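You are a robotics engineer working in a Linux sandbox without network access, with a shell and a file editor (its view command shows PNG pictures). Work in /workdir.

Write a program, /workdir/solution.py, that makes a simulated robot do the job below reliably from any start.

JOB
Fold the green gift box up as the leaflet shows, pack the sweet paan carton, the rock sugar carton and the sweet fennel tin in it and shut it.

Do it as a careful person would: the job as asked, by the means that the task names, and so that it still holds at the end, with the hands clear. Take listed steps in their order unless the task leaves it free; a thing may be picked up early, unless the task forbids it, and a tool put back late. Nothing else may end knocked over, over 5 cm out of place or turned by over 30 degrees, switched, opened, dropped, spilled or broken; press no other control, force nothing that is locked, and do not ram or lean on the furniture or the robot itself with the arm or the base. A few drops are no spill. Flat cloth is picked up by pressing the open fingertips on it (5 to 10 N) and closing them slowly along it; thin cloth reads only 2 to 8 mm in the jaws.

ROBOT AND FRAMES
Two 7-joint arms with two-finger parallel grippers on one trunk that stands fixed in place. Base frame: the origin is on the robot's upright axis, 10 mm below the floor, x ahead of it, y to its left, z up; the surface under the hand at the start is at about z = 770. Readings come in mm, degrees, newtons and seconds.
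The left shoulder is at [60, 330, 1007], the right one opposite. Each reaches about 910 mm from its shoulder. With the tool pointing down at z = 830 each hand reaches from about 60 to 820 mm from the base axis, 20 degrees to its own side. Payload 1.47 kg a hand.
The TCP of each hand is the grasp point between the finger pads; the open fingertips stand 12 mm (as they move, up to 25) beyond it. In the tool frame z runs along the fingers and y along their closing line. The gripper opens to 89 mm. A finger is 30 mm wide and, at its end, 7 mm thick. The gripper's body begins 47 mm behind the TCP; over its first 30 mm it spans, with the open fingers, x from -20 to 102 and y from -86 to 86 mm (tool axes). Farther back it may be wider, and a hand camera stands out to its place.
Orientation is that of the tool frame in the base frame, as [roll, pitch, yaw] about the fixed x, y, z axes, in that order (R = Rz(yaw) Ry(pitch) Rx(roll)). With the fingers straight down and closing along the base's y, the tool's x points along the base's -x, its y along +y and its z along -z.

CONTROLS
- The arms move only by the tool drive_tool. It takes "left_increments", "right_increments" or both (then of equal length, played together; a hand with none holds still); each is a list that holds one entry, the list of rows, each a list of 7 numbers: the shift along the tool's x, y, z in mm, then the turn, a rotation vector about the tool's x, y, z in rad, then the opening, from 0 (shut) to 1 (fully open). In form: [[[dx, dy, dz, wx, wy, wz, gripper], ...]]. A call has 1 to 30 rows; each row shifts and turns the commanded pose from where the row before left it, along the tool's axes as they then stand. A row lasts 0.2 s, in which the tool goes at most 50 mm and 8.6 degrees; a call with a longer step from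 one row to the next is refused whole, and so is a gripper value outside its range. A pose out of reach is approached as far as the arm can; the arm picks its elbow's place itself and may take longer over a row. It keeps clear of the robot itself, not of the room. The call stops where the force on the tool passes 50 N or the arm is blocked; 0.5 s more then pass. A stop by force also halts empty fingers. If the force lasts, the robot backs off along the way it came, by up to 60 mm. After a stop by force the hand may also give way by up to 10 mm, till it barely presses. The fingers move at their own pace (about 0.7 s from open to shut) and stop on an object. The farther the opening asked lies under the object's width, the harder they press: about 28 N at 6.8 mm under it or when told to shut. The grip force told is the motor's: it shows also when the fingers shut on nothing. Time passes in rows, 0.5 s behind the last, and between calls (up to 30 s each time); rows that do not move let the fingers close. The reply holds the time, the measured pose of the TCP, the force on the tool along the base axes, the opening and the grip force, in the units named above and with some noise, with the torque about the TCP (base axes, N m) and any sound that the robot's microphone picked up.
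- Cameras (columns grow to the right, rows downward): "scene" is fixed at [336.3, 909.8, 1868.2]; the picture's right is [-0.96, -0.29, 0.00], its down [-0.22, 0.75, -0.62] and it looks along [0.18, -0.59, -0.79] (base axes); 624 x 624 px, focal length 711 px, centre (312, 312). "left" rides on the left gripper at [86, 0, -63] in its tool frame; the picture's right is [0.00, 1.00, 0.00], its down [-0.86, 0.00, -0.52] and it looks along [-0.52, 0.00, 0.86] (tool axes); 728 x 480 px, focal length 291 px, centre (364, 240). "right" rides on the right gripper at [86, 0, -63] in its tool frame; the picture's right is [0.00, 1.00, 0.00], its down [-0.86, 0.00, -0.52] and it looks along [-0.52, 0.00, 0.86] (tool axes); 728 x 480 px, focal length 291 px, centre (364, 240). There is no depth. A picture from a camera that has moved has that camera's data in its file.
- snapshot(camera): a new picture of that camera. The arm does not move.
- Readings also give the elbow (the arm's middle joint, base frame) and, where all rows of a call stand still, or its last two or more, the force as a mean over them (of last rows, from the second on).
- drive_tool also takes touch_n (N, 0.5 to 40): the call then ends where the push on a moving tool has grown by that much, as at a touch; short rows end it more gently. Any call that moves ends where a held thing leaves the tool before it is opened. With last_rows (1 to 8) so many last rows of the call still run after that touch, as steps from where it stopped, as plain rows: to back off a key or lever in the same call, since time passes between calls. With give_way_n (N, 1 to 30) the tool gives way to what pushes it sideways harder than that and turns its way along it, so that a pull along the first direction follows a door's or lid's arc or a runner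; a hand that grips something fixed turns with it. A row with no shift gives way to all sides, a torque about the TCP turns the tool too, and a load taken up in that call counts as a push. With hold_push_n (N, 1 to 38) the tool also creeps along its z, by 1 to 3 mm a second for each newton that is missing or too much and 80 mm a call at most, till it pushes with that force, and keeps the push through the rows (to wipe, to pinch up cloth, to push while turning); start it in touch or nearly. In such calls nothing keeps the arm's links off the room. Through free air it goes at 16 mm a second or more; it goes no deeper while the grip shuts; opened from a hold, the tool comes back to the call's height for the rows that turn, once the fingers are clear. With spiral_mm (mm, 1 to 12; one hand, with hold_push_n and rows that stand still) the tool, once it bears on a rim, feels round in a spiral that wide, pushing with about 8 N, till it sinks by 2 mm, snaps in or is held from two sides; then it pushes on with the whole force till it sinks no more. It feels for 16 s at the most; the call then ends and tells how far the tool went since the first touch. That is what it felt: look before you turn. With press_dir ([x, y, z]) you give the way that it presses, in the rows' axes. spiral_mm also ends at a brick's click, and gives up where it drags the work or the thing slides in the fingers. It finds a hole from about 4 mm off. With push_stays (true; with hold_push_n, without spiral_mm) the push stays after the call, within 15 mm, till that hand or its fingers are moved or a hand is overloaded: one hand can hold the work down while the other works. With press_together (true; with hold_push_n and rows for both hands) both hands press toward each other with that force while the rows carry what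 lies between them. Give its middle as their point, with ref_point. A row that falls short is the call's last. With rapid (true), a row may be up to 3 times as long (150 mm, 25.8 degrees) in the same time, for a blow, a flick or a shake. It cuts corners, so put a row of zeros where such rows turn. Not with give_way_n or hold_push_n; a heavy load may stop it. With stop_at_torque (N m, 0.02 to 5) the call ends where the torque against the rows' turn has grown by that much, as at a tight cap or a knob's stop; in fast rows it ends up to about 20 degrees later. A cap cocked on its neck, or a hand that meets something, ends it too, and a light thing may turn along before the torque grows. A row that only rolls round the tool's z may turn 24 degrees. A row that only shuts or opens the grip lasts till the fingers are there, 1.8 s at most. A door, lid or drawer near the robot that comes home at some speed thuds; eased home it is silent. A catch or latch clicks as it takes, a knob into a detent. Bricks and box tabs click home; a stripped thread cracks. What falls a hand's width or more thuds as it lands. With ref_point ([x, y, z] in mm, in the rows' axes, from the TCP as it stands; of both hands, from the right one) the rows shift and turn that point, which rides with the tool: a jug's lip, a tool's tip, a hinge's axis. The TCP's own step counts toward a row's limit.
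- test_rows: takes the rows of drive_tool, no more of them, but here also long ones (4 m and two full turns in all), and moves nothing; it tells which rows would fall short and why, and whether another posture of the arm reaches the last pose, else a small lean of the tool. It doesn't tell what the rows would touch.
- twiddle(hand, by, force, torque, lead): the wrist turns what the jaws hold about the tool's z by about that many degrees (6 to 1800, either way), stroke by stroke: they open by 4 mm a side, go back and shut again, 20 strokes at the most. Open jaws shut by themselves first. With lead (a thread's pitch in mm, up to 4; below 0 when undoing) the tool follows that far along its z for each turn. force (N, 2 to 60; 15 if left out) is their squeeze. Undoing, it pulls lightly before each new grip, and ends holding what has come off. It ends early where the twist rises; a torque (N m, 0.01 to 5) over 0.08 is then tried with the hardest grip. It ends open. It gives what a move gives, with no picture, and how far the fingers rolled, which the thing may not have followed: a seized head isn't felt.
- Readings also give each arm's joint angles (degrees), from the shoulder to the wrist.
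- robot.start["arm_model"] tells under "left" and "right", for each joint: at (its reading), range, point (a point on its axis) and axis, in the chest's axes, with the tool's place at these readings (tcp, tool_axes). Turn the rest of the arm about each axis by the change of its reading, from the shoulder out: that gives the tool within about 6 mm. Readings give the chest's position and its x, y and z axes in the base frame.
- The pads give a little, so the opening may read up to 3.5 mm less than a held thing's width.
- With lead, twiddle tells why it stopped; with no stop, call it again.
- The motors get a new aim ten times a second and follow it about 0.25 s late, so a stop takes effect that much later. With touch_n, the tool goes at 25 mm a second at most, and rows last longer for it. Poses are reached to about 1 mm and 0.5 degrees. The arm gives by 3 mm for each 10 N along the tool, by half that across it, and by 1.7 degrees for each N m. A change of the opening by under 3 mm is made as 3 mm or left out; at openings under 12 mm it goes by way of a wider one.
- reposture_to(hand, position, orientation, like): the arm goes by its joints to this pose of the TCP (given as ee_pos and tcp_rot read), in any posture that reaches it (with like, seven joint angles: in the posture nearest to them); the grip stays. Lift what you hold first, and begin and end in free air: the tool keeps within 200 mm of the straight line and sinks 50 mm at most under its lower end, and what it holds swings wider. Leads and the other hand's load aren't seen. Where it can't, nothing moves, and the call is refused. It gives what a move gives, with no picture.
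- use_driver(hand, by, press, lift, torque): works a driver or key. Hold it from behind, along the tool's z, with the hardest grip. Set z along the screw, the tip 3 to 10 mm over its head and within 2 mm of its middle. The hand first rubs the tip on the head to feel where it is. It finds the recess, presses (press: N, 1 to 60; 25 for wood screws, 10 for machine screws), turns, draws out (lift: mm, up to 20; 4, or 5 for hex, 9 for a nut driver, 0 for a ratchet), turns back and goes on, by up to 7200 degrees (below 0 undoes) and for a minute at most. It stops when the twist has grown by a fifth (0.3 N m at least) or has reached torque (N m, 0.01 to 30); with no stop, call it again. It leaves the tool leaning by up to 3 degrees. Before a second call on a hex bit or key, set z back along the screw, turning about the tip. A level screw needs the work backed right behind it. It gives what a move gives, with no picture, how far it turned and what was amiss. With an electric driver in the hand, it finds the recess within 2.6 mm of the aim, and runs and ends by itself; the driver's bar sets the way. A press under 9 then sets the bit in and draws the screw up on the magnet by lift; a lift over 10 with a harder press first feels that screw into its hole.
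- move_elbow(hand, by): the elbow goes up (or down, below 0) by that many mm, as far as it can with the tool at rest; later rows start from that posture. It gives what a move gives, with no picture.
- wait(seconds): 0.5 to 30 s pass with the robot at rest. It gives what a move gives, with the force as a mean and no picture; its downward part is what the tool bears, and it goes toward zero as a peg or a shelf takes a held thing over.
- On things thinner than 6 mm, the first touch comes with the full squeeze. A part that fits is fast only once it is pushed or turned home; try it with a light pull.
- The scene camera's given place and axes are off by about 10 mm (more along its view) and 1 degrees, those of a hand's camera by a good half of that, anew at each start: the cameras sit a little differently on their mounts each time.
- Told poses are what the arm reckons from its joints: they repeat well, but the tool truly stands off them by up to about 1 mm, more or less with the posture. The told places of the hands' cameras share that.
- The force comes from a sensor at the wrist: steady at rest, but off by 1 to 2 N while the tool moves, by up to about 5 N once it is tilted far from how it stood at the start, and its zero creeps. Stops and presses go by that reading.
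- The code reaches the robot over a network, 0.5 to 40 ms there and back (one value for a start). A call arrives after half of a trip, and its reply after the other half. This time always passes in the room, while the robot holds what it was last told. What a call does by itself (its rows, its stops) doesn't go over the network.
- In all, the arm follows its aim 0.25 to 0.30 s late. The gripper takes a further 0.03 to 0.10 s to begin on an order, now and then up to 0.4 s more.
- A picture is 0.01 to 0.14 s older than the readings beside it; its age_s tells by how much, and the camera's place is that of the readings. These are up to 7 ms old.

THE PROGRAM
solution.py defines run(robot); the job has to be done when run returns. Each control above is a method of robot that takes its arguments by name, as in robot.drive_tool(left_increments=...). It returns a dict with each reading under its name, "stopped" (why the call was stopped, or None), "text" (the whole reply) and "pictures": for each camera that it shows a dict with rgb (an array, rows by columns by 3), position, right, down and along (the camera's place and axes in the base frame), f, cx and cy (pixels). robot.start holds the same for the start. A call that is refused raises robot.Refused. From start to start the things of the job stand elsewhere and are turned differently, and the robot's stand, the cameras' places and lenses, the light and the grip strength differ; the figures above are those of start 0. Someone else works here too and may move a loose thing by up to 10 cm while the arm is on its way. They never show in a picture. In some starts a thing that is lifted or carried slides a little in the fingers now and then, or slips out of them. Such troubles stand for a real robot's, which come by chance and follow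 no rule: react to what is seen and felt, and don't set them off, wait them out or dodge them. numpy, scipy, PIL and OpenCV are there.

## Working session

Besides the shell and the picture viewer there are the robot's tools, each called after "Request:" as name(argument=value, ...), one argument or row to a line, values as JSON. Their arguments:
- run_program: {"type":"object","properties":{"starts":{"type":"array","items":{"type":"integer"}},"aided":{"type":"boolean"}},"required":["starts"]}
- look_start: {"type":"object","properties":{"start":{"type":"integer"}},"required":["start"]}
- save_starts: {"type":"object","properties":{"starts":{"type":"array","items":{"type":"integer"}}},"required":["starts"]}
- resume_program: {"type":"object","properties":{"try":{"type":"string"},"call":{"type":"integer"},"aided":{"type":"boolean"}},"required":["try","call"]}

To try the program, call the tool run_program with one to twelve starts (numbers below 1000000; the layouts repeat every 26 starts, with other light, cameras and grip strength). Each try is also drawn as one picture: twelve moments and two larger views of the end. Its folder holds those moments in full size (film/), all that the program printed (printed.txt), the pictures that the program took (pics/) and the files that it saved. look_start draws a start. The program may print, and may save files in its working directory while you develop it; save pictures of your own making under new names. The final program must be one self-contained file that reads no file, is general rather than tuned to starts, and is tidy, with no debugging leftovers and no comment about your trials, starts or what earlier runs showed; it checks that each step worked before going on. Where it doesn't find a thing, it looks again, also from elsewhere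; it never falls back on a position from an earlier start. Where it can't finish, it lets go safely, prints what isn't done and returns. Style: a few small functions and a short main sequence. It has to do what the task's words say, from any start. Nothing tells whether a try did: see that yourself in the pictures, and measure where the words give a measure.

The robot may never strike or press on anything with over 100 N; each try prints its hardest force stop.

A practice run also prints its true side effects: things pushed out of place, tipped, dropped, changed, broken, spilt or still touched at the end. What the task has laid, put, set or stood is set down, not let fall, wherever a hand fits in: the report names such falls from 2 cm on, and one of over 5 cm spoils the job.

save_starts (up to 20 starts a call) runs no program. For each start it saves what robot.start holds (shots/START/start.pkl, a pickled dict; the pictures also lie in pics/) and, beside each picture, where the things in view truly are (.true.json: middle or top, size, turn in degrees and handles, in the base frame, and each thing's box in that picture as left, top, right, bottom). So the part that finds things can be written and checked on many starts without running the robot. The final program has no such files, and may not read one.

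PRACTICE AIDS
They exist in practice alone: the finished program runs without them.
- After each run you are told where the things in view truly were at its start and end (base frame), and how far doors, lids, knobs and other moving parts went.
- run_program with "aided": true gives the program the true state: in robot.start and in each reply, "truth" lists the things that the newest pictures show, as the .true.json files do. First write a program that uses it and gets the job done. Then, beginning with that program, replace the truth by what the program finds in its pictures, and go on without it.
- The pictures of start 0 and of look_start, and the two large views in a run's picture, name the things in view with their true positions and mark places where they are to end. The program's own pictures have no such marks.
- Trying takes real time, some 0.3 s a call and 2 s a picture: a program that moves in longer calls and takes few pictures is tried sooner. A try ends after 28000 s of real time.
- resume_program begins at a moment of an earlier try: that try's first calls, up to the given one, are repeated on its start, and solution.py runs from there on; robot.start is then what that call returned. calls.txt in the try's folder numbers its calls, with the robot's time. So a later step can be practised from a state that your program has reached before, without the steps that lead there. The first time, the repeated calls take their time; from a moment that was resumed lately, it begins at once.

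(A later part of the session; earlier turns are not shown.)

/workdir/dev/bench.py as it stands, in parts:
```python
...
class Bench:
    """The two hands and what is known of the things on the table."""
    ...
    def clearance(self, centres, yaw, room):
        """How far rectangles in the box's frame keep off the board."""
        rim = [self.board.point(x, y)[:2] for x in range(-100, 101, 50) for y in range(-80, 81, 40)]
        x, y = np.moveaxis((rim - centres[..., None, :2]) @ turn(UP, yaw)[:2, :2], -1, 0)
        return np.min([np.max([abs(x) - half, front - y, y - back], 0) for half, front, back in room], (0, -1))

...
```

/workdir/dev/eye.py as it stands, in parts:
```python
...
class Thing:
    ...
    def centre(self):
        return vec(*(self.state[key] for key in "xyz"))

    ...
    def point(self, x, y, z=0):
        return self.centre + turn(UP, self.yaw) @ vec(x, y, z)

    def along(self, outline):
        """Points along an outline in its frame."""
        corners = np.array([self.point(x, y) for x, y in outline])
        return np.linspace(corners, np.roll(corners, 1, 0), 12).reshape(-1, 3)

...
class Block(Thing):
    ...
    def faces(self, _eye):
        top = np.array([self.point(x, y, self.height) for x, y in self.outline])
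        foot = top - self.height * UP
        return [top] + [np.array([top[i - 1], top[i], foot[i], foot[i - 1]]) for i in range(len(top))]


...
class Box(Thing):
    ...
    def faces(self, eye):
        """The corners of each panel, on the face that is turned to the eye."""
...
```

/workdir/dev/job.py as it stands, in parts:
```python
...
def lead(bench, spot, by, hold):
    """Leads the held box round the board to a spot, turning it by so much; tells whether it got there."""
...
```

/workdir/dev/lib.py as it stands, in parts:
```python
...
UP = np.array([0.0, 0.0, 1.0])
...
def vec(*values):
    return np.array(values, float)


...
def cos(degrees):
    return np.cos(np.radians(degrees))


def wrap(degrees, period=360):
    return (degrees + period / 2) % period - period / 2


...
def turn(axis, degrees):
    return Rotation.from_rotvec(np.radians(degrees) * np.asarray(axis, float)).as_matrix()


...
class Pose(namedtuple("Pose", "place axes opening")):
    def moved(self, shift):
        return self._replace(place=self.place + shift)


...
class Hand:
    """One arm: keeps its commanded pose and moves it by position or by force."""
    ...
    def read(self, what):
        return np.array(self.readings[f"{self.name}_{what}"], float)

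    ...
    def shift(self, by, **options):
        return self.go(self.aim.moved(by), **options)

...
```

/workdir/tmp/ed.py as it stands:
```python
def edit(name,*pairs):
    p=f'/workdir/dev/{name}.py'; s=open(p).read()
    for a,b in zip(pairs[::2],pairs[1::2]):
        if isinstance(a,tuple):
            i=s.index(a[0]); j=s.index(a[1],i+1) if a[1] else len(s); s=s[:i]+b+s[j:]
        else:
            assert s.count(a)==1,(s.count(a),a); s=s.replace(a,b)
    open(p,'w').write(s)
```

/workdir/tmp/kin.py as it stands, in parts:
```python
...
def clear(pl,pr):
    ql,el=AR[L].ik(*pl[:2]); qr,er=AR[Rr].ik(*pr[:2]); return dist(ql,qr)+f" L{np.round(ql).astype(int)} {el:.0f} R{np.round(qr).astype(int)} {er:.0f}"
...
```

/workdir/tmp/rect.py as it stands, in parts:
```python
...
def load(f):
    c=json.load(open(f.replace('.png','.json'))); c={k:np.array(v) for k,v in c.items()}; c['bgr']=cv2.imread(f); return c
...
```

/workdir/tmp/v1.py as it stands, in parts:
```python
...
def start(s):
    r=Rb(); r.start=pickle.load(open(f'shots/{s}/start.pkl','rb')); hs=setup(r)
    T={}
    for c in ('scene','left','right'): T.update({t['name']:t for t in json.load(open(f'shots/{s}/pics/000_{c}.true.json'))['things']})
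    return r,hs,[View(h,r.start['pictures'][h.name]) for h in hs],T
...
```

View /workdir/tmp/bm.png

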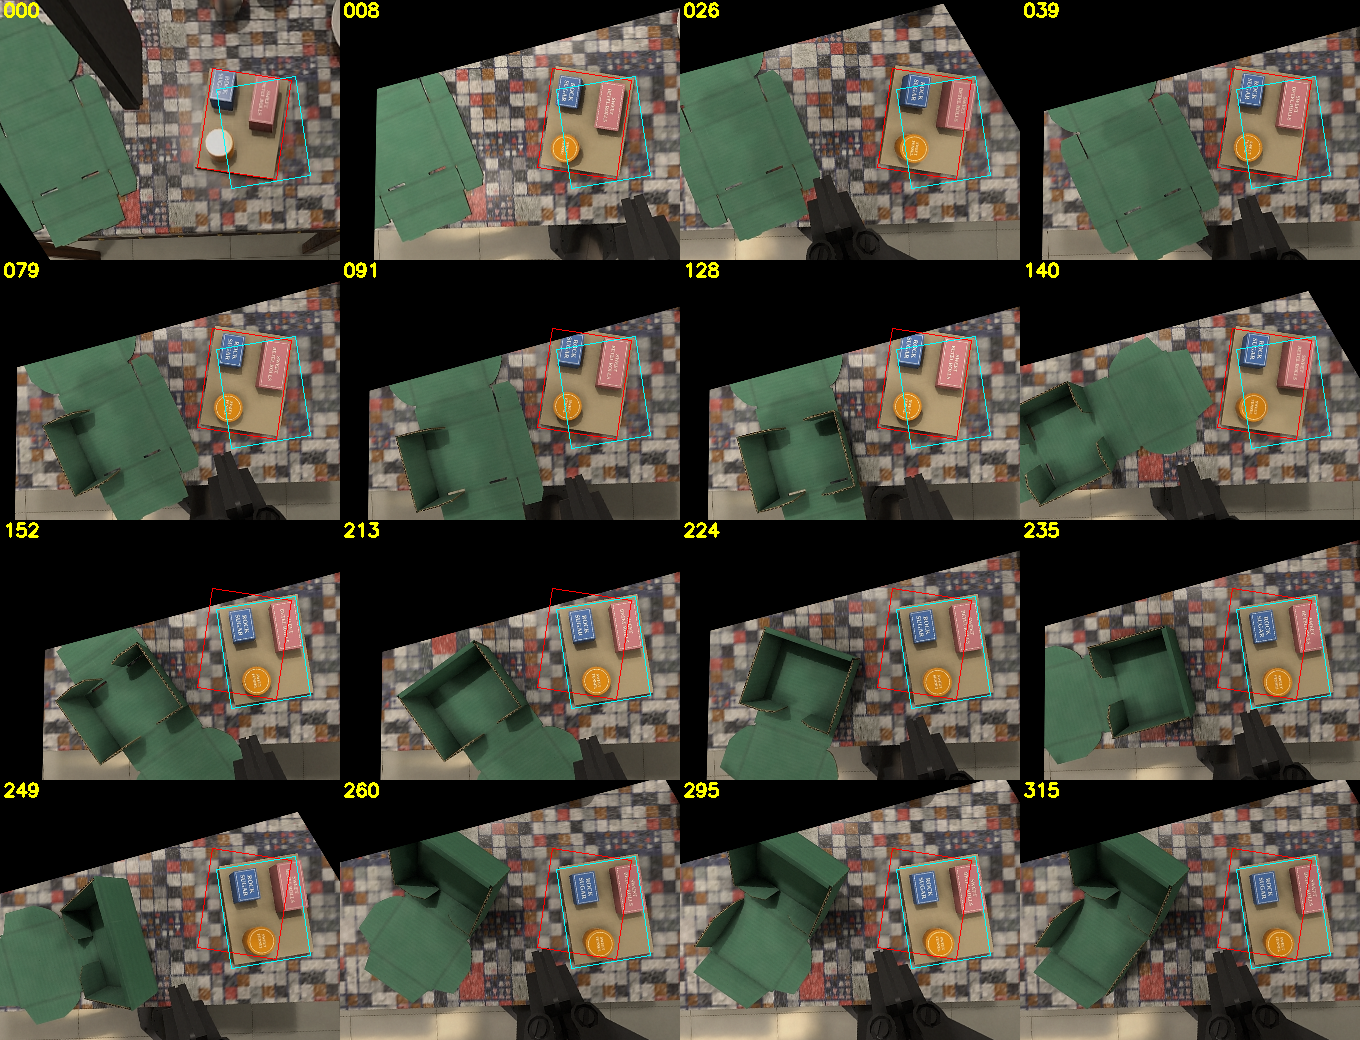

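```bash
cd /workdir; cat tmp/p1.py; cat mk; cat lg; cat sm; grep -n "#D" dev/*.py | head -60
```

```text
exec(open('tmp/v5.py').read().split("\nif __name__")[0]); exec(open('dev/bench.py').read()); exec(open('dev/job.py').read())
import os
class Got(Exception): pass
def print(*a,**k): pass
if not os.path.exists('tmp/lay.pkl'):
    L=[]
    for s in range(26):
        r,hs,vs,T=start(s); t=T['green gift box']; z=t['centre'][2]-1.5
        bd=Board('b',TAN,mirrored((100,-80),(100,80)),8); bd.state['z']=z; bd.search(vs); tb=T.get('sweets board')
        if tb: bd.state.update(x=tb['centre'][0],y=tb['centre'][1],yaw=tb['yaw'])
        n,d=near_edge(vs,z); L.append((t,bd.state,(n,d+18),[T[k]['centre'] for k in T if 'carton' in k or 'fennel tin' in k]))
    pickle.dump(L,open('tmp/lay.pkl','wb'))
L=pickle.load(open('tmp/lay.pkl','rb')); r=start(0)[0]
def stop(bench,spot,*a,**k): raise Got(spot)
grip_front_wall=lambda *a:True; drag=slide=carry=stop; Bench.stand_by=lambda *a,**k:None
for s,(t,bd,edge,its) in enumerate(L):
    b=Bench(r); b.board.state=bd; b.edge=edge; b.box.state.update(x=t['centre'][0],y=t['centre'][1],z=bd['z'],yaw=t['yaw']); o=f"{s:2} e{edge[1]}/{azimuth_of(edge[0]):.0f} "
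    for st in (turn_lengthwise,fold_first_side,fold_second_side,fold_front,fold_back,turn_lid_outward,set_upright):
        try: st(b)
        except Got as g:
            sp=g.args[0]; l=SEEN[sp.strain]; b.box.state.update(x=sp.x,y=sp.y,yaw=sp.yaw)
            o+=f"|{'X' if st is turn_lengthwise else ''}{sp.x:.0f},{sp.y:.0f},{wrap(sp.yaw):.0f} "+''.join(f'{c}{v:.0f}' for c,v in zip('RNEB',l) if v>6)
            if st is turn_lengthwise: a=wrap(sp.yaw-75,180)+75; b.box.state['yaw']+=(45 if a<75 else 115)-a
    P(o, [round(min(h.span(vec(*i),b.box.point(30,33)) for h in b.hands)) for i in its])
#!/usr/bin/env python3
"""./mk : debug build; ./mk RUN STEP : build to resume RUN at STEP (prints call); ./mk final"""
import sys,pickle,glob,re,os
os.chdir('/workdir'); a=sys.argv[1:]; rd=lambda *n:''.join(open(f'dev/{k}.py').read() for k in n)
if a==['final']:
    s=''.join(l for l in rd('lib','eye','bench','job','main').splitlines(True) if not l.rstrip().endswith('#D'))
else:
    res=None
    if a:
        n,_,k=a[0].partition(':'); d=glob.glob(f'runs/{int(n):03d}_start{k or "*"}')[0]; f=open(glob.glob(d+'/**/states.pkl',recursive=True)[0],'rb')
        while (st:=pickle.load(f))[0]!=a[1]: pass
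        steps=re.search(r'STEPS = \((.*?)\)',rd('main'),re.S)[1].replace(',',' ').split()
        res=(steps.index(a[1]) if a[1] in steps else 0,pickle.dumps(st).hex())
        print(d,'call',max(int(l.split()[0]) for l in open(d+'/calls.txt') if l.split()[0].isdigit() and float(l.split()[1])<=st[1]+.01))
    s=rd('lib','arms','dbg')+f'RESUME={res!r}\n'+rd('eye','bench','job','main',*a[2:])
open('solution.py','w').write(s); os.system('python3 tmp/lint.py')
#!/bin/bash
# ./lg RUN START [from-step] [lines]
f=$(find /workdir/runs/$(printf %03d $1)_start$2 -name log.txt); if [ -n "$3" ]; then grep -A${4:-400} -m1 "$3" $f; else cat $f; fi | sed 's/  */ /g; s/\[ /[/g; s/ \]/]/g; s/SEE gift box/SEE/' | cut -c1-${W:-190}
#!/usr/bin/env python3
"""./sm RUN : terse per-start digest of the logs"""
import sys,glob,re
for f in sorted(glob.glob(f'/workdir/runs/{int(sys.argv[1]):03d}_*/log.txt')):
    print('#####',f.split('/')[-2]); step=''
    for l in open(f):
        l=re.sub(r' +',' ',l).replace('[ ','[').replace(' ]',']').replace('SEE gift box','SEE').rstrip()
        if '== ' in l: step=l.split('== ')[1].split()[0]
        odd=('!!' in l and not re.fullmatch(r" !! \['heard: click(, click)?'\]",l)) or re.search(r'no edge|Stopped|DRIFT|Retry|s press ',l)
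        if m:=re.search(r'SEE (\S+) \[([\d, ]*)\].*?(?:err\[(\S+) (\S+)\] (\S+)|\|)',l):
            odd=odd or float(m[1])<.68 or max(map(int,m[2].split(',')))>200 or (m[3] and step not in ('find_things','','fold_back','turn_lid_outward','fold_right_wing_and_flap','fold_left_wing') and (max(abs(float(m[3])),abs(float(m[4])))>2.6 or abs(float(m[5]))>1.6))
        if m:=re.search(r'match (\S+) \S+ \S+ SEE .{10} (\S+)',l): odd=odd or float(m[1])+float(m[2])<1.55
        if m:=re.search(r'low \S+ SEE .{10} (\S+)',l): odd=odd or float(m[1])<.7
        if odd: print(step[-10:],re.sub(r'inside \S+ \[.*?\] ','',l)[:170])
        elif re.search(r's (tucked|in|home) ',l): print('   ',l.split()[1],re.search(r'F\[.*?\]',l)[0],*re.findall(r'(?:flap|lid|Bwall):\d+',l),end='\n' if 'home' in l else ';')
dev/bench.py:16:        for k, v in pickle.loads(bytes.fromhex(ARMS)).items(): readings.setdefault(k, v)  #D
dev/bench.py:62:            SEEN[strain.min()] = np.array(lacks)[:4, strain.argmin()] / [1, 1, 4, 4]  #D
dev/bench.py:63:        print('spot', vec(*min(spots)[:4]), SEEN[min(spots).strain])  #D
dev/bench.py:78:            report(box, views, 1)  #D
dev/bench.py:81:                report(board, views, 1)  #D
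dev/bench.py:83:                print('edge', azimuth_of(bench.edge[0]), bench.edge[1])  #D
dev/bench.py:100:    log('touch', left); print(thing(left.readings, 'green gift box'))  #D
dev/bench.py:112:        report(box, views, share); print('mounts', left.mount, bench.right.mount, box.bleed, box.rms)  #D
dev/eye.py:50:        keep(self, picture)  #D
dev/eye.py:160:        self.bleed = change[-1] * 0.5; self.rms = np.std(misses(change)) * 2  #D
dev/eye.py:282:            report(self, views, share, slack)  #D
dev/job.py:41:    log('pin', hand)  #D
dev/job.py:58:    log('no edge', hand)  #D
dev/job.py:67:    log('edge', hand)  #D
dev/job.py:75:    log('pried', hand)  #D
dev/job.py:98:    log('over', hand)  #D
dev/job.py:115:    log('ear', hand)  #D
dev/job.py:150:    log('nudged', left)  #D
dev/job.py:166:    log('led', left); print(left.read('joint angles'))  #D
dev/job.py:222:    log('tipped', left); print(left.read('joint angles'))  #D
dev/job.py:313:    log('lifted', left)  #D
dev/job.py:316:    log('L', left)  #D
dev/job.py:318:    log('up', left)  #D
dev/job.py:330:    log('rolled', left, left.mate)  #D
dev/job.py:332:    log('deep', left)  #D
dev/job.py:336:        log('shut', left)  #D
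dev/job.py:354:        log('pressed', left, right)  #D
dev/job.py:370:    log('seated', left)  #D
dev/job.py:448:        print(f'match {match:.2f}', camera, end=' '); report(sweet, views, share)  #D
dev/job.py:466:    print(f'inside {sweet.search([view], zone):.2f}', (sweet.centre - bench.box.point(*sweet.slot))[:2], end=' ')  #D
dev/job.py:487:    views = [View(hand)]; print('low', end=' '); report(sweet, views, sweet.fit(views, {"x": 2, "y": 2}))  #D
dev/job.py:491:        log('grip %.1f' % hand.read('grip_force'), hand)  #D
dev/job.py:500:        log('set %.1f' % hand.read('grip_force'), hand)  #D
dev/job.py:548:    log('up', left, right)  #D
dev/job.py:561:        log('tucked', left, right)  #D
dev/job.py:563:        log('in', left, right)  #D
dev/job.py:586:        log('home', left)  #D
dev/lib.py:173:            remarks(reply)  #D
dev/lib.py:202:            if _ > 1: log('press', self); print(self.read('joint angles'), self.give(force))  #D
dev/lib.py:224:            print('reposture', self.name, self.read("joint angles"))  #D
dev/lib.py:227:        if max(np.linalg.norm(self.pose.place - self.aim.place), np.linalg.norm(self.force)) > 3.5: print('DRIFT', self.name, self.pose.place - self.aim.place, self.force)  #D
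dev/main.py:36:        if RESUME: restore(bench, RESUME[1]); del to_do[:RESUME[0]]; globals().update(find_things=id, calibrate=id)  #D
dev/main.py:40:            save(bench, to_do[0].__name__)  #D
```

```bash
cd /workdir; ./lg 56 53 | head -80
```

```text
reposture left [30.2 -25.7 -11.8 126.5 -5.2 78.8 -159.4]
reposture right [-47.4 -15.4 11.1 115.9 3. 79.4 142.7]
11s SEE 1.00 [0, 0] [549.2 304.7 760.1] 291.8 err[1.2 -0.3] -0.2 | [548, 305, 763] y-68 t0
11s SEE sweets boa 0.75 [602.4 -69. 760.1] 350.8 err[-0.6 -1.] -0.2 | 
edge 2.0 395
21s touch l[585.2 319.3 764.3] F[0.3 -1. 5.3] [549, 305, 763] y-68 t0
{'name': 'green gift box', 'centre': [549.0, 305.0, 763.0], 'size': [163.0, 143.0, 3.0], 'yaw': -68.0, 'tilt': 0, 'foot_top_z': [761.0, 764.0]}
39s SEE 0.97 [0, 0, 0, 0] [548.4 305.1 761.3] 291.9 err[-0.6 0.1] -0.1 | 
mounts [-0.9 -2.7 -5.1 -0. 0.2 -0.4] [1.4 3.7 0.9 0.1 -0.2 0.] 0.0453765563955571 0.5878596337288898
== turn_lengthwise 38.6
== fold_first_side 38.6
spot [2.7 492. 192. 291.9] [-102. -10. -27.7 -1.1]
47s pin l[575.7 317.3 764.] F[-1. -0.1 12.6] 
58s SEE 0.98 [0, 0] [501.6 201.9 761.3] 294.4 err[-0.4 0.9] 0.4 b0 l1 | [502, 201, 763] y-66 t0
64s pin r[515.8 160.3 766.3] F[6.5 -6.7 23.3] [501, 202, 763] y-66 t0
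71s edge l[445.9 327.1 761.5] F[-6.8 11. 9.] [500, 202, 763] y-66 t0
74s pried l[451.5 314.4 792.6] F[-5. 9.6 5.] Lside:42
85s over l[481.9 250.9 780.6] F[-3.3 3.4 9.8] LBear:-46 LFear:-46 Lside:151
97s ear l[430.9 256.8 777.] F[0.3 0.6 -0.7] w12.5 LBear:-20 LFear:169 Lside:86 [500, 203, 763] y-66 t0
110s ear l[508.4 293. 776.3] F[-0.1 2.7 0.] w10.6 LBear:172 LFear:92 Lside:88 [499, 203, 763] y-66 t0
119s SEE 0.98 [0, 0] [495.3 203.7 761.3] 294.3 err[-0.7 0.7] 0.3 b-1 l2 ls84 | LBear:93 Lside:83 [496, 203, 763] y-66 t0
== fold_second_side 119.2
spot [32.4 448. 176. -75.] [-2.3 -116.6 -20.7 -0.6]
spot [343.3 492. 188. 105.] [-48.8 -20.6 -16.8 -0.8]
126s grip l[461.2 278.6 784.3] F[-0.1 0.2 -0.3] w2.6 Lside:84
129s slid l[426.7 255.8 785.] F[-0.1 -0.2 0.1] w2.6 [449, 175, 763] y-75 t0
136s SEE 0.97 [0, 0] [448.8 176.5 761.3] 285.2 err[-1.2 0.5] 0.2 b0 l0 ls85 | [450, 176, 763] y-75 t0
142s pin l[442.3 200.2 764.2] F[-0.2 7.2 21.7] [449, 176, 763] y-75 t0
151s edge r[485.2 44.8 760.2] F[-1.3 -13.3 9.4] [449, 175, 763] y-75 t0
154s pried r[481.7 56.5 789.1] F[2.7 -10.5 3.8] Rside:38
165s over r[464.2 125.6 780.3] F[-1.9 -6.8 10.3] RBear:-38 RFear:-38 Rside:149 [450, 175, 763] y-75 t0
178s ear r[512.8 111.2 776.4] F[-0.6 0.1 0.] w11.9 RBear:166 RFear:-16 Rside:82
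191s ear r[429.5 89.1 776.1] F[1.5 -1.5 -1.5] w12.5 RBear:90 RFear:168 Rside:85 [450, 174, 763] y-75 t0
201s SEE 0.97 [0, 0] [449. 175.1 761.3] 285.2 err[-0. 1.1] 0.2 b0 l0 rs83 ls85 | RFear:93 Rside:82 [449, 174, 763] y-75 t0
== fold_front 200.8
spot [396.6 488. 160. 125.] [0.1 -170. -18.3 -14.1]
207s grip l[426.6 254.9 784.1] F[-0.1 -0.4 -0.2] w2.6 Lside:85 [449, 175, 763] y-75 t0
213s slid l[562.9 359.5 783.9] F[-0.1 -0.5 -0.1] w2.6 LBear:92 LFear:91 [488, 322, 763] y-155 t0
222s SEE 0.92 [0, 0] [487.6 323.4 761.3] 205.4 err[-0.4 1.4] 0.4 b-1 l1 rs82 ls86 | 
231s grip l[562.5 358.9 784.2] F[0.2 0.1 -0.4] w2.6 
237s slid l[534.6 91.1 784.8] F[0.2 0. -0.4] w2.6 Bwall:-1 Lside:84 [486, 159, 763] y125 t0
244s SEE 0.94 [0, 0] [487.3 160.6 761.3] 124.7 err[1.3 1.6] -0.3 b0 l0 rs81 ls85 | 
251s pin r[467.7 146.5 765.7] F[-3.2 -4.9 23.8] Bwall:0
260s edge l[628.7 270.2 761.8] F[9.4 4.4 2.7] [486, 160, 763] y125 t0
264s pried l[617.2 262.2 793.5] F[9. 8.5 5.1] [486, 159, 763] y125 t0 in:26 top:16
268s lifted l[610.1 258.1 796.2] F[5.2 4.2 2.4] Fwall:2 [486, 160, 763] y125 t0 in:35 top:18
270s L l[596.4 248.7 803.3] F[4.8 0.6 1.9] in:59 top:17
274s up l[517.2 195.2 828.5] F[0.1 1.1 2.3] Fwall:84 in:71
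279s rolled l[527.5 210.6 801.] F[-7.9 -0.7 18.3] w35.6 r[467.5 147.1 765.7] F[-2.4 -2.5 22.9] Fwall:89 LFear:90 RFear:89 Rside:84 in:110 top:23
 !! ['stopped in row 11 (left hand): the held thing left the tool; the commanded pose is now the measured one'] 283.0 [-0.6, -0.7, 1.4] [-0.8, -0.7, 3.7]
283s deep l[528.6 212.6 778.] F[-0.6 -0.7 1.4] w30.0 Lside:87 RFear:90 Rside:87 [487, 161, 763] y124 t0 in:113 top:44
286s shut l[531.8 216.1 776.7] F[2.2 1.9 -0.3] w9.2 Fwall:91 Lside:88 Rside:88 [487, 161, 763] y125 t0 in:121 top:58
300s pressed l[531. 215.2 776.5] F[1.8 0.4 -0.5] w9.2 r[569.1 156. 814.6] F[1.9 -2.3 33.4] Fwall:90 [486, 160, 763] y124 t0 in:113 top:66
 !! ['heard: click, click']
312s pressed l[531. 214.8 777.] F[0.8 -0.1 -0.4] w9.6 r[565.4 152.6 811.6] F[2.6 -1.6 32.5] Lside:89 Rside:89 [486, 160, 763] y125 t0 in:91 top:90
326s pin l[542.6 198.2 812.7] F[-3.9 7.9 32.8] 
329s seated l[542.7 198.1 812.7] F[-3.9 7.7 32.8] [487, 160, 763] y125 t0
reposture left [-113.7 46.4 128.3 139.2 -50.7 65.6 54.5]
339s SEE 0.95 [0, 0] [487.3 161.5 761.3] 124.4 err[1.3 1.5] -0.6 f90 t88 i92 b0 l1 rs89 ls91 | Fwall:89 [486, 160, 763] y125 t0 top:88
== fold_back 339.1
spot [221.7 524. 168. 15.] [-55.6 -222.6 -1.6 -38.2]
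346s grip l[441.9 229.2 784.8] F[-0.1 0. 0.1] w2.6 Rside:90
354s slid l[603.1 189. 784.3] F[0. 0.9 -0.1] w2.6 [524, 171, 763] y15 t0
362s SEE 0.88 [0, 0] [523.8 170.3 761.3] 14.7 err[-0.2 -0.7] -0.3 f91 t88 i92 b0 l1 rs91 ls90 | 
374s tipped l[500.6 260.5 903.4] F[2.7 1.1 2.2] w9.6 Bwall:89 Fwall:90 LBear:91 [508, 241, 835] y15 t89 in:93 lid:1
[-63.9 42.9 42.2 116.7 50.7 84.3 -51.6]
383s tipped l[527.6 158.9 877.] F[0.9 1.1 -0.3] w9.6 Bwall:45 RBear:89 [521, 192, 814] y14 t45 lid:0
[-41.2 19.6 44.6 120.4 40.9 57.1 -16.2]
392s SEE 0.92 [0, 0] [526.7 170.5 761.3] 14.3 err[4.7 -18.5] 0.3 f87 t89 i92 b43 l0 rs91 ls89 | Fwall:89 [522, 189, 811] y14 t42 top:86
== turn_lid_outward 391.6
spot [247.5 668. 168. 55.] [-16.3 -12.4 -1.8 -54.7]
403s moved l[678.8 161.6 876.3] F[0.7 0.2 0.1] w9.6 Fwall:90 [651, 181, 813] y55 t45 in:94
[-29.1 27.6 41.8 113.8 53. 21.4 6.9]
411s SEE 0.99 [0, 0] [667.6 169.3 761.3] 54.9 err[15.6 -9.7] -0.1 f90 t89 i92 b43 l0 rs91 ls90 | Fwall:89 [652, 179, 811] y55 t42 top:85
== fold_right_wing_and_flap 411.2
419s pin r[508.7 249.8 763.8] F[1.9 -5.8 24.5] Bwall:42
426s edge l[572.2 385.5 761.7] F[7.8 8. 0.1] [652, 180, 811] y55 t42
429s pried l[565.4 378.2 784.] F[6.3 10.2 3.2] Rwing:36 [652, 180, 811] y56 t42
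438s over l[533.2 329.6 772.3] F[1.5 1.7 4.] Rwing:160
448s edge l[420.5 341. 761.5] F[-10.9 6.9 13.] Rwing:89 in:95
```

```bash
cd /workdir; cat > tmp/p2.py <<'E'
exec(open('tmp/v5.py').read().split("\nif __name")[0]); exec(open('dev/bench.py').read()); exec(open('dev/job.py').read())
import os,sys
def print(*a,**k): pass
log=lambda *a,**k:None
L=pickle.load(open('tmp/lay.pkl','rb')); r=start(0)[0]
def gap(b,c,yaw):
    old=dict(b.box.state); b.box.state.update(x=c[0],y=c[1],yaw=yaw)
    fs=b.box.faces(vec(*c[:2],2000)); b.box.state.update(old)
    bd=np.array([b.board.point(x,y)[:2] for x,y in b.board.outline],np.float32); best=1e9
    for f in fs:
        if f[:,2].min()>b.box.state['z']+10: continue
        if np.ptp(f[:,2])>8: f=f[f[:,2]<b.box.state['z']+10]
        p=f[:,:2].astype(np.float32)
        for q in np.linspace(p,np.roll(p,1,0),25).reshape(-1,2): best=min(best,-cv2.pointPolygonTest(bd,(float(q[0]),float(q[1])),True))
    return best
OUT=[]
def follow(b,pts):
    pts=[vec(*b.box.centre[:2],b.box.yaw)]+pts
    fine=np.vstack([np.linspace(a,c,6) for a,c in zip(pts,pts[1:])])
    g=min(gap(b,p,p[2]) for p in fine)
    reach=[np.linalg.norm(p[:2]-b.left.shoulder[:2]) for p in fine]
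    OUT.append(f"{g:.0f}/{gap(b,pts[-1],pts[-1][2]):.0f}"+(f"(y{max(p[1] for p in pts):.0f})" if max(p[1] for p in pts)>max(pts[0][1],pts[-1][1])+20 or pts[-1][1]>300 else ''))
    b.box.state.update(x=pts[-1][0],y=pts[-1][1],yaw=pts[-1][2])
class Got(Exception): pass
def via_lead(b,spot,by):
    pts=[]
    def hold(c,y): pts.append(vec(c[0],c[1],y))
    def go(*a,**k): raise Got()
    b.left.go=go
    try: lead(b,spot,by,hold)
    except Got: follow(b,pts)
def slide(b,spot,*a,**k):
    for _ in range(5):
        by=wrap(spot.yaw-b.box.yaw)
        if abs(by)<5 and np.linalg.norm(b.box.centre[:2]-spot[1:3])<15: return
        via_lead(b,spot,by/2 if abs(by)>110 else by)
    OUT.append('NEVER')
def carry(b,spot,t): via_lead(b,spot,wrap(spot.yaw-b.box.yaw))
def drag(b,spot): follow(b,[vec(spot.x,spot.y,b.box.yaw)])
def nudge_round(b,by):
    box=b.box; pivot=box.point(0,53-135*np.sign(cos(box.yaw)))
    follow(b,[vec(*(pivot+turn(UP,a)@(box.centre-pivot))[:2],box.yaw+a) for a in np.linspace(0,by,8)]); OUT[-1]='n'+OUT[-1]
def fold_side(b,side):
    n='left' if side else 'right'; b.box.state.update({f"{n}_side":81,f"{n}_back_ear":92,f"{n}_front_ear":92})
nop=lambda *a,**k:None
raise_front_wall=roll_inner_wall=press_tabs_home=grip_front_wall=tip=release_front_wall=nop; Hand.wait=nop
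def seat_inner_wall(b): b.box.state.update(front=89,top=87,inner=92)
Bench.stand_by=nop; Bench.check=lambda s,f,**k:s.box.state.update(k)
for s,(t,bd,edge,its) in enumerate(L):
    b=Bench(r); b.board.state=bd; b.edge=edge; b.box.state.update(x=t['centre'][0],y=t['centre'][1],z=bd['z'],yaw=t['yaw']); OUT.clear()
    for st in (turn_lengthwise,fold_first_side,fold_second_side,fold_front,fold_back,turn_lid_outward,set_upright):
        st(b); OUT.append('|')
    P(f'{s:2}',' '.join(OUT))
E
time python3 tmp/p2.py
```

```text
 0 | 43/43 | 42/56 | 96/122 | 96/122 | 186/186 | 186/249 |
 1 | 32/32 | 32/32 | 2/15(y328) 6/44 | 30/62 | 140/140 | 140/183 |
 2 25/31 n29/29 | 29/61 | 61/85 | 7/28 7/131 | 129/152 | 227/227 | 227/284 |
 3 | 10/46 | 46/76 | 10/15 8/135 | 118/142 | 207/207 | 207/274 |
 4 | 45/45 | 45/66 | 2/14 5/122 | 108/132 | 200/200 | 200/264 |
 5 | 78/78 | 78/81 | 6/8 6/144 | 108/135 | 160/160 | 160/249 |
 6 | 36/85 | 48/49 | 98/137 | 132/174 | 208/208 | 208/264 |
 7 | 35/35 | 35/35 | 84/93 | 66/87 | 169/169 | 169/220 |
 8 | 70/98 | 97/131 | 135/160 | 160/205 | 254/254 | 254/333 |
 9 45/120 n101/101 | 63/63 | 32/32 | 81/95 | 95/140 | 194/194 | 194/249 |
10 16/133 n115/115 | 52/52 | 51/71 | 21/21 | 21/130 118/151 | 183/183 | 183/228 |
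11 | 38/43 | 28/34 | 10/28(y448) 6/30 | 18/18 | 53/53 | 53/176 |
12 37/37 n26/26 | 26/50 | 35/35 | 84/138 | 79/91 | 185/185 | 185/222 |
13 | 30/56 | 29/32 | 6/20(y384) 7/30 | 18/21 | 99/99 | 99/179 |
14 | 6/22 | 14/37(y232) | 84/164 | 86/86 | 145/145 | 145/200 |
15 30/30 n27/30 | 30/67 | 67/149 | 7/7 7/190 | 187/215 | 281/281 | 281/345 |
16 | 33/33(y308) | 29/46 | 5/6(y397) 6/33 | 20/20 | 81/81 | 81/147(y241) |
17 | 49/49 | 49/52 | 101/123 | 89/118 | 184/184 | 184/247 |
18 | 27/50 | 34/34 | 83/93 | 43/59 | 134/134 | 134/180 |
19 | 129/129 | 129/138 | 154/154 | 154/209 | 283/283 | 283/337 |
20 | 28/45 | 44/47 | 3/9(y319) 9/135 | 73/73 | 117/117 | 117/193 |
21 | 75/115 | 104/104 | 10/10 7/99 | 99/180 | 259/259 | 259/307 |
22 | 108/108 | 102/102 | 12/33 8/116 | 116/161 | 237/237 | 237/282 |
23 | 25/47(y404) | 15/51(y404) 44/44(y407) | 7/9(y485) 7/33 | 7/19 | 40/40 | 40/170(y295) |
24 | 139/139 | 134/134 | 8/8 7/209 | 172/199 | 267/267 | 267/324 |
25 | 29/29 | 29/55 | 104/124 | 93/120 | 203/203 | 203/251 |
real	0m35.461s
user	0m32.665s
sys	0m2.770s
```

```bash
cd /workdir; sed -n 120,192p dev/job.py; sed -n 42,66p dev/bench.py; cat tmp/v5.py | head -30; python3 - <<'E'
import json,glob
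for s in (1,11,23,16,13):
    T={}
    for f in glob.glob(f'shots/{s}/**/*.true.json',recursive=True):
        d=json.load(open(f)); d=d if isinstance(d,list) else d.get('things',d)
        for t in d: T[t['name']]=t
    print(s,[(k,v.get('centre') or v.get('top'),v.get('size')) for k,v in T.items() if not k.startswith('green gift box ') and 'carton' not in k and 'fennel tin' not in k])
E
```

```text
def drag(bench, spot):
    """Drags the flat blank under the fingertips."""
    box, left = bench.box, bench.left
    for _ in range(3):
        by = vec(spot.x, spot.y, box.state["z"]) - box.centre
        if np.linalg.norm(by) < 18:
            return
        bench.stand_by(bench.right, aside=260 + max(0, -by[1]))
        pin(left, box.point(0, 30), tool(15), force=12)
        left.shift(1.1 * by, stride=6)
        left.ease_off()
        box.state.update(x=spot.x, y=spot.y)
        bench.check("the flat box is lost")


def nudge_round(bench, by):
    """Turns a blank that lies crosswise by pushing on the edge of its left end."""
    box, left = bench.box, bench.left
    end = np.sign(cos(box.yaw))
    edge, along = (117, 200) if end > 0 else (129, -88)
    sign, pivot = end * np.sign(by), box.point(0, 53 - 135 * end)
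    start = Crease(box.point(sign * edge, along), box.yaw + 90 - 90 * sign, -by).pusher(8, 0.5, -3)
    left.go(start.moved(80 * UP), start.moved(7 * UP))
    left.go(start, stride=4)
    left.press(-3 * UP)
    place, axes, _ = left.aim.moved(-8 * sign * toward(box.yaw))
    turns = [turn(UP, angle) for angle in np.linspace(0, by, 12)]
    left.go(*[Pose(pivot + spin @ (place - pivot), spin @ axes, 0) for spin in turns], stride=8)
    log('nudged', left)  #D
    left.ease_off()
    x, y, _ = pivot + turn(UP, by) @ (box.centre - pivot)
    box.state.update(x=x, y=y, yaw=box.yaw + by)
    bench.check("the flat box is lost")


def lead(bench, spot, by, hold):
    """Leads the held box round the board to a spot, turning it by so much; tells whether it got there."""
    box, left, path = bench.box, bench.left, []
    for t in np.linspace(0, 1, 13)[1:]:
        centre, yaw = box.centre + t * (vec(spot.x, spot.y, box.state["z"]) - box.centre), box.yaw + t * by
        while bench.clearance(centre, yaw, spot.room) < 10:
            centre[1] += 4
        path.append(hold(centre, yaw))
    arrived = left.go(*path, stride=15, swing=4.5)
    log('led', left); print(left.read('joint angles'))  #D
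    yaw = box.yaw + wrap(azimuth_of(left.aim.axes[:, 0]) - azimuth_of(hold(box.centre, box.yaw).axes[:, 0]))
    x, y, _ = box.centre + left.aim.place - hold(box.centre, yaw).place
    box.state.update(x=x, y=y, yaw=yaw)
    return arrived


def slide(bench, spot, side, lean=5):
    """Slides the box to a spot by a raised side (at 0 or 180 degrees in its frame)."""
    box, left = bench.box, bench.left

    def hold(centre, yaw, opening=0, up=22):
        crease = Crease(centre + 81.5 * toward(yaw + side), yaw + side, camera + yaw - box.yaw)
        return crease.jaws(up * sin(lean), 1.5 + up, lean, opening)

    for _ in range(5):
        by = wrap(spot.yaw - box.yaw)
        if abs(by) < 5 and np.linalg.norm(box.centre[:2] - spot[1:3]) < 15:
            return
        by = by / 2 if abs(by) > 110 else by
        camera = wrap(box.yaw + 90 + by / 2, 180) - by / 2
        bench.stand_by(bench.right, vec(480, min(spot.y, box.centre[1]), box.centre[2]), 360)
        left.go(hold(box.centre, box.yaw, 40, 95), hold(box.centre, box.yaw, 40))
        if left.jaws_to(0) > 0.8:
            lead(bench, spot, by, hold)
        left.jaws_to(40)
        left.shift(70 * UP)
        if not self.look(**expected):
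            raise Trouble(failure)

    def clearance(self, centres, yaw, room):
        """How far rectangles in the box's frame keep off the board."""
        rim = [self.board.point(x, y)[:2] for x in range(-100, 101, 50) for y in range(-80, 81, 40)]
        x, y = np.moveaxis((rim - centres[..., None, :2]) @ turn(UP, yaw)[:2, :2], -1, 0)
        return np.min([np.max([abs(x) - half, front - y, y - back], 0) for half, front, back in room], (0, -1))

    def best_spot(self, needs, yaws):
        """The box's place and turn that suit a step best."""
        centres, (inward, distance), spots = PLAN[125:275, 125:260].reshape(-1, 2), self.edge, []
        for yaw in yaws:
            left, right, borne = (centres[:, None] + points @ turn(UP, -yaw)[:2, :2] for points in needs[:3])
            reach = np.linalg.norm(np.hstack([left - self.left.shoulder[:2], right - self.right.shoulder[:2]]), axis=2)
            lacks = [reach.max(1) - 670, 260 - reach.min(1), 4 * (distance + 28 - (borne @ inward[:2]).min(1)),
                     4 * (22 - self.clearance(centres, yaw, needs.room)), self.board.centre[1] + 80 - centres[:, 1]]
            strain = (np.maximum(lacks, 0) ** 2).sum(0) + 0.005 * ((centres - [500, 170]) ** 2).sum(1)
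            strain += 2 * abs(wrap(yaw - self.box.yaw)) + 5 * abs(yaw - np.mean(yaws))
            spots.append(Spot(strain.min(), *centres[strain.argmin()], yaw, needs.room))
            SEEN[strain.min()] = np.array(lacks)[:4, strain.argmin()] / [1, 1, 4, 4]  #D
        print('spot', vec(*min(spots)[:4]), SEEN[min(spots).strain])  #D
        return min(spots)


exec(open('tmp/v1.py').read().split("if __name__")[0]); import builtins,glob; P=builtins.print
from PIL import Image
def pic(f):
    p=json.load(open(f[:-4]+'.json')); p['rgb']=np.array(Image.open(f).convert('RGB')); return p
def looks(d):
    f=open(glob.glob(d+'/**/looks.pkl',recursive=True)[0],'rb'); out=[]
    while True:
        try: out.append(pickle.load(f))
        except EOFError: return out
def views_of(d,lk):
    import copy
    r,hs,vs,T=start(int(d.split('start')[1])%26); out=[]
    idx=[(f,json.load(open(f[:-4]+'.json'))['position']) for f in sorted(glob.glob(d+'/pics/*t.png'))]
    for k,m in lk[3]:
        f=min(idx,key=lambda e:np.linalg.norm(vec(*e[1])-k['position']))[0]
        h=copy.copy(hs[k['hand']=='right']); h.mount=m; h.readings=dict(h.readings); h.readings[h.name+'_width']=k['opening']; p=pic(f); v=View(h,p); v.rgb=p['rgb']; v.file=f; out.append(v)
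    return out
if __name__=='__main__':
  ims=[]
  for d in ('runs/048_start10','runs/048_start14','runs/048_start23','runs/048_start3','runs/047_start1'):
    lk=looks(d)[0]; vs=views_of(d,lk); z=lk[1]['z']
    n,dd=near_edge(vs,z); P(d,azimuth_of(n),dd)
    G=np.stack(np.meshgrid(np.arange(250,550,1.),np.arange(-200,600,1.)),-1)
    px=vs[0].project(at_height(G,z)).astype(np.float32); im=cv2.remap(vs[0].rgb,px[...,0],px[...,1],1)
    im[abs(G@n[:2]-dd)<.7]=(255,255,0); ims.append(im)
  cv2.imwrite('tmp/m.jpg',np.hstack(ims)[...,::-1])
1 [('green gift box', [549.0, 304.0, 763.0], [163.0, 143.0, 3.0]), ('sweets board', [603.0, -68.0, 765.0], [200.0, 160.0, 8.0])]
11 [('green gift box', [595.0, 251.0, 765.0], [163.0, 143.0, 3.0]), ('sweets board', [449.0, 7.0, 767.0], [200.0, 160.0, 8.0])]
23 [('green gift box', [618.0, 381.0, 761.0], [163.0, 143.0, 3.0]), ('sweets board', [528.0, 87.0, 763.0], [200.0, 160.0, 8.0])]
16 [('green gift box', [549.0, 304.0, 754.0], [163.0, 143.0, 3.0]), ('sweets board', [576.0, 2.0, 756.0], [200.0, 160.0, 8.0])]
13 [('green gift box', [560.0, 256.0, 771.0], [163.0, 143.0, 3.0]), ('sweets board', [457.0, -29.0, 773.0], [200.0, 160.0, 8.0])]
```

```bash
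cd /workdir; cat > tmp/or.py <<'E'
import sys, json, glob, numpy as np, cv2
tiles=[]
X,Y=np.meshgrid(np.arange(1200,200,-3.),np.arange(1000,-300,-3.),indexing='ij')
for s in (23,11,16,13,1,20):
    f=glob.glob(f'shots/{s}/**/*scene.png',recursive=True)[0]
    j=json.load(open(f[:-3]+'json')); im=cv2.imread(f)
    P=np.stack([X,Y,np.full_like(X,763)],-1)-j['position']
    L=P@np.array([j['right'],j['down'],j['along']]).T
    u=j['f']*L[...,0]/np.maximum(L[...,2],1)+j['cx']; v=j['f']*L[...,1]/np.maximum(L[...,2],1)+j['cy']
    t=cv2.remap(im,u.astype(np.float32),v.astype(np.float32),cv2.INTER_LINEAR)
    for y in (500,700): cv2.line(t,(int((1000-y)/3),0),(int((1000-y)/3),400),(0,255,255),1)
    for x in (500,800): cv2.line(t,(0,int((1200-x)/3)),(500,int((1200-x)/3)),(0,255,255),1)
    cv2.putText(t,str(s),(3,16),0,0.6,(0,255,255),2); tiles.append(t)
cv2.imwrite('tmp/bm.png',np.vstack([np.hstack(tiles[i:i+3]) for i in range(0,6,3)]))
E
python3 tmp/or.py
```

```text
(no output)
```

View /workdir/tmp/bm.png

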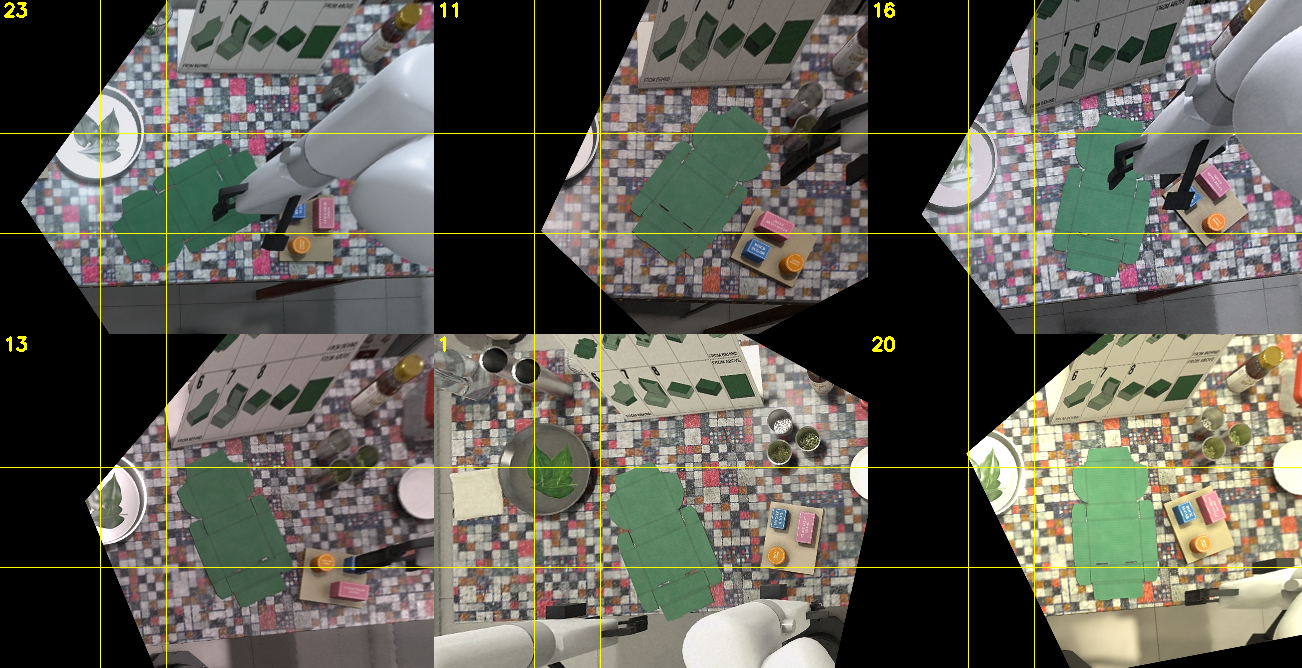

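```bash
cd /workdir/tmp; python3 - <<'E'
from ed import edit
edit('bench','''        rim = [self.board.point(x, y)[:2] for x in range(-100, 101, 50) for y in range(-80, 81, 40)]
''','''        rim = self.board.along(self.board.outline)[:, :2]
''','''        return min(spots)
''','''        return min(spots)

    def way(self, spot, by):
        """Places and turns that take the box well round the board to a spot, turning it by so much."""
        box, goal = self.box, vec(spot.x, spot.y, self.box.state["z"])
        margin = min(20, self.clearance(goal, spot.yaw, spot.room))
        for t, sway in [(t, by / 12) for t in np.linspace(0, 1, 13)] + [(1, 0)]:
            centre, yaw = goal + (1 - t) * (box.centre - goal), box.yaw + t * by
            while min(self.clearance(centre, yaw + more, spot.room) for more in (-sway, 0, sway)) < margin - 1:
                centre[1] += 2
            yield centre, yaw
''')
edit('job','''    """Leads the held box round the board to a spot, turning it by so much; tells whether it got there."""
    box, left, path = bench.box, bench.left, []
    for t in np.linspace(0, 1, 13)[1:]:
        centre, yaw = box.centre + t * (vec(spot.x, spot.y, box.state["z"]) - box.centre), box.yaw + t * by
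        while bench.clearance(centre, yaw, spot.room) < 10:
            centre[1] += 4
        path.append(hold(centre, yaw))
    arrived = left.go(*path, stride=15, swing=4.5)
''','''    """Leads the held box to a spot, turning it by so much; tells whether it got there."""
    box, left = bench.box, bench.left
    arrived = left.go(*[hold(centre, yaw) for centre, yaw in bench.way(spot, by)], stride=15, swing=4.5)
''','''        left.shift(1.1 * by, stride=6)
''','''        left.go(*[left.aim.moved(1.1 * (centre - box.centre)) for centre, _ in bench.way(spot, 0)], stride=6)
''')
E
cd ..; sed -i 's/^def drag(b,spot): .*/def drag(b,spot): follow(b,[vec(c[0],c[1],y) for c,y in b.way(spot,0)])/' tmp/p2.py; sed -i 's/max(pts\[0\]\[1\],pts\[-1\]\[1\])+20/max(pts[0][1],pts[-1][1])+3/; s/f"(y{max(p\[1\] for p in pts):.0f})"/f"(y{pts[0][1]:.0f},{max(p[1] for p in pts):.0f},{pts[-1][1]:.0f})"/' tmp/p2.py; time python3 tmp/p2.py
```

```text
 0 | 43/43 | 43/56(y188,196,152) | 96/122 | 96/122 | 186/186 | 186/249 |
 1 | 32/32 | 32/32 | 35/35(y176,353,348) 17/44 | 30/62 | 140/140 | 140/183 |
 2 25/31 n29/29 | 29/61(y205,227,168) | 61/85 | 34/34 20/131(y256,261,176) | 129/152 | 227/227 | 227/284 |
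 3 | 10/46(y152,192,180) | 46/76(y180,190,152) | 25/25 20/135 | 118/142 | 207/207 | 207/274 |
 4 | 45/45 | 45/66(y216,226,152) | 22/22(y152,280,276) 22/122(y276,280,176) | 108/132 | 200/200 | 200/264 |
 5 | 78/78 | 78/81 | 15/15(y152,267,256) 15/144(y256,274,160) | 108/135 | 160/160 | 160/249 |
 6 | 36/85 | 49/49 | 98/137 | 132/174 | 208/208 | 208/264 |
 7 | 35/35 | 35/35 | 84/93 | 66/87 | 169/169 | 169/220 |
 8 | 70/98 | 97/131 | 135/160 | 160/205 | 254/254 | 254/333 |
 9 45/120 n101/101 | 71/71 | 32/32(y184,190,104) | 81/95 | 95/140 | 194/194 | 194/249 |
10 16/133 n115/115 | 52/52 | 51/71(y168,176,144) | 21/21 | 21/130 118/151 | 183/183 | 183/228 |
11 | 37/43 | 31/34 | 35/35(y296,456,456) 20/30 | 29/29(y268,324,232) | 53/53 | 53/176(y168,262,236) |
12 37/37 n26/26 | 26/54(y192,224,216) | 35/35(y216,226,160) | 84/138 | 79/91 | 185/185 | 185/222 |
13 | 30/53(y256,303,292) | 32/32 | 31/31(y248,404,398) 22/33(y398,405,228) | 30/31(y228,284,196) | 99/99 | 99/179(y180,215,196) |
14 | 20/22(y254,270,192) | 22/37(y192,244,192) | 84/164 | 86/86 | 145/145 | 145/200 |
15 30/30 n27/30 | 30/67(y154,192,168) | 67/149 | 17/17(y152,194,186) 17/190(y186,194,176) | 187/215 | 281/281 | 281/345 |
16 | 33/33(y304,308,308) | 33/46 | 15/15(y240,414,406) 15/33(y406,414,188) | 27/29(y188,198,188) | 81/81 | 81/165(y148,274,180) |
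17 | 49/49 | 49/52 | 101/123 | 89/118 | 184/184 | 184/247 |
18 | 27/61 | 34/34 | 83/93 | 43/59 | 134/134 | 134/180 |
19 | 129/129 | 129/138 | 154/154 | 154/209 | 283/283 | 283/337 |
20 | 28/45(y232,236,232) | 45/47 | 16/16(y180,334,320) 16/135(y320,335,220) | 73/73 | 117/117 | 117/193(y172,212,144) |
21 | 75/115 | 104/104 | 26/26 24/99 | 99/180 | 259/259 | 259/307 |
22 | 108/108 | 102/102 | 40/40 20/116 | 116/161 | 237/237 | 237/282 |
23 | 25/47(y381,415,404) | 29/69(y404,418,414) 44/44(y414,418,328) | 17/17(y328,496,484) 17/33(y484,496,296) | 25/27(y296,306,284) | 40/40 | 40/170(y252,307,268) |
24 | 139/139 | 134/134 | 15/15(y152,206,196) 15/209(y196,209,176) | 172/199 | 267/267 | 267/324 |
25 | 29/29 | 29/55(y188,217,152) | 104/124 | 93/120 | 203/203 | 203/251 |
real	0m53.668s
user	0m50.969s
sys	0m2.597s
```

```bash
cd /workdir/tmp; python3 - <<'E'
from ed import edit
edit('bench','''        margin = min(20, self.clearance(goal, spot.yaw, spot.room))
        for t, sway in [(t, by / 12) for t in np.linspace(0, 1, 13)] + [(1, 0)]:
            centre, yaw = goal + (1 - t) * (box.centre - goal), box.yaw + t * by
            while min(self.clearance(centre, yaw + more, spot.room) for more in (-sway, 0, sway)) < margin - 1:
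                centre[1] += 2
            yield centre, yaw
''','''        margin = min(20, self.clearance(goal, spot.yaw, spot.room) - 1)
        for t in np.linspace(0, 1, 13):
            centre, yaw = box.centre + t * (goal - box.centre), box.yaw + t * by
            while min(self.clearance(centre, yaw + sway, spot.room) for sway in (-by / 12, 0, by / 12)) < margin:
                centre[1] += 2
            yield centre, yaw
        if self.clearance(goal, yaw, spot.room) > margin:
            yield goal, yaw
''')
edit('job','[(90, -175, 290), (115, 135, 250)]','[(90, -175, 295), (115, 135, 250)]')
E
cd ..; python3 tmp/p2.py | sed 's/(y[0-9,]*)//g'; python3 tmp/p1.py > tmp/p1_new.txt; cp dev/bench.py tmp/bench_new.py; cp dev/job.py tmp/job_new.py; ls keep/062; sed "s#dev/bench.py#keep/062/bench.py#; s#dev/job.py#keep/062/job.py#" tmp/p1.py > tmp/p1_old.py; python3 tmp/p1_old.py > tmp/p1_old.txt; git diff --no-index --word-diff -U0 tmp/p1_old.txt tmp/p1_new.txt | grep -o '^ *[0-9]\+ \|\[-[^]]*-\]{+[^}]*+}' | tr '\n' ' '
```

```text
 0 | 43/43 | 43/56 | 96/122 | 96/122 | 186/186 | 186/249 |
 1 | 32/32 | 32/32 | 37/37 24/44 | 30/62 | 140/140 | 140/183 |
 2 25/31 n29/29 | 29/61 | 61/85 | 39/39 25/131 | 129/152 | 227/227 | 227/284 |
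 3 | 10/46 | 46/76 | 31/31 25/135 | 118/142 | 207/207 | 207/274 |
 4 | 45/45 | 45/66 | 32/32 30/122 | 108/132 | 200/200 | 200/264 |
 5 | 78/78 | 78/81 | 24/24 24/144 | 108/135 | 160/160 | 160/249 |
 6 | 36/85 | 49/49 | 98/137 | 132/174 | 208/208 | 208/264 |
 7 | 35/35 | 35/35 | 84/93 | 66/87 | 169/169 | 169/220 |
 8 | 70/98 | 97/131 | 135/160 | 160/205 | 254/254 | 254/333 |
 9 45/120 n101/101 | 71/71 | 32/32 | 81/95 | 95/140 | 194/194 | 194/249 |
10 16/133 n115/115 | 52/52 | 51/71 | 21/21 | 21/130 118/151 | 183/183 | 183/228 |
11 | 37/43 | 31/34 | 38/40 24/30 | 29/29 | 53/53 | 53/176 |
12 37/37 n26/26 | 26/54 | 35/35 | 84/138 | 79/91 | 185/185 | 185/222 |
13 | 30/53 | 32/32 | 43/43 28/33 | 31/31 | 99/99 | 99/179 |
14 | 21/22 | 22/37 | 84/164 | 86/86 | 145/145 | 145/200 |
15 30/30 n27/30 | 30/67 | 67/149 | 27/30 25/190 | 187/215 | 281/281 | 281/345 |
16 | 33/33 | 33/46 | 24/29 29/33 | 29/29 | 81/81 | 81/165 |
17 | 49/49 | 49/52 | 101/123 | 89/118 | 184/184 | 184/247 |
18 | 27/61 | 34/34 | 83/93 | 43/59 | 134/134 | 134/180 |
19 | 129/129 | 129/138 | 154/154 | 154/209 | 283/283 | 283/337 |
20 | 28/45 | 45/47 | 30/31 30/135 | 73/73 | 117/117 | 117/193 |
21 | 75/115 | 104/104 | 32/32 30/99 | 99/180 | 259/259 | 259/307 |
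22 | 108/108 | 102/102 | 46/46 24/116 | 116/161 | 237/237 | 237/282 |
23 | 25/47 | 29/72 44/44 | 31/31 31/33 | 25/27 | 40/40 | 40/170 |
24 | 139/139 | 134/134 | 25/25 25/209 | 172/199 | 267/267 | 267/324 |
25 | 29/29 | 29/55 | 104/124 | 93/120 | 203/203 | 203/251 |
bench.py
eye.py
job.py
lib.py
main.py
solution.pybash: git: command not found
```

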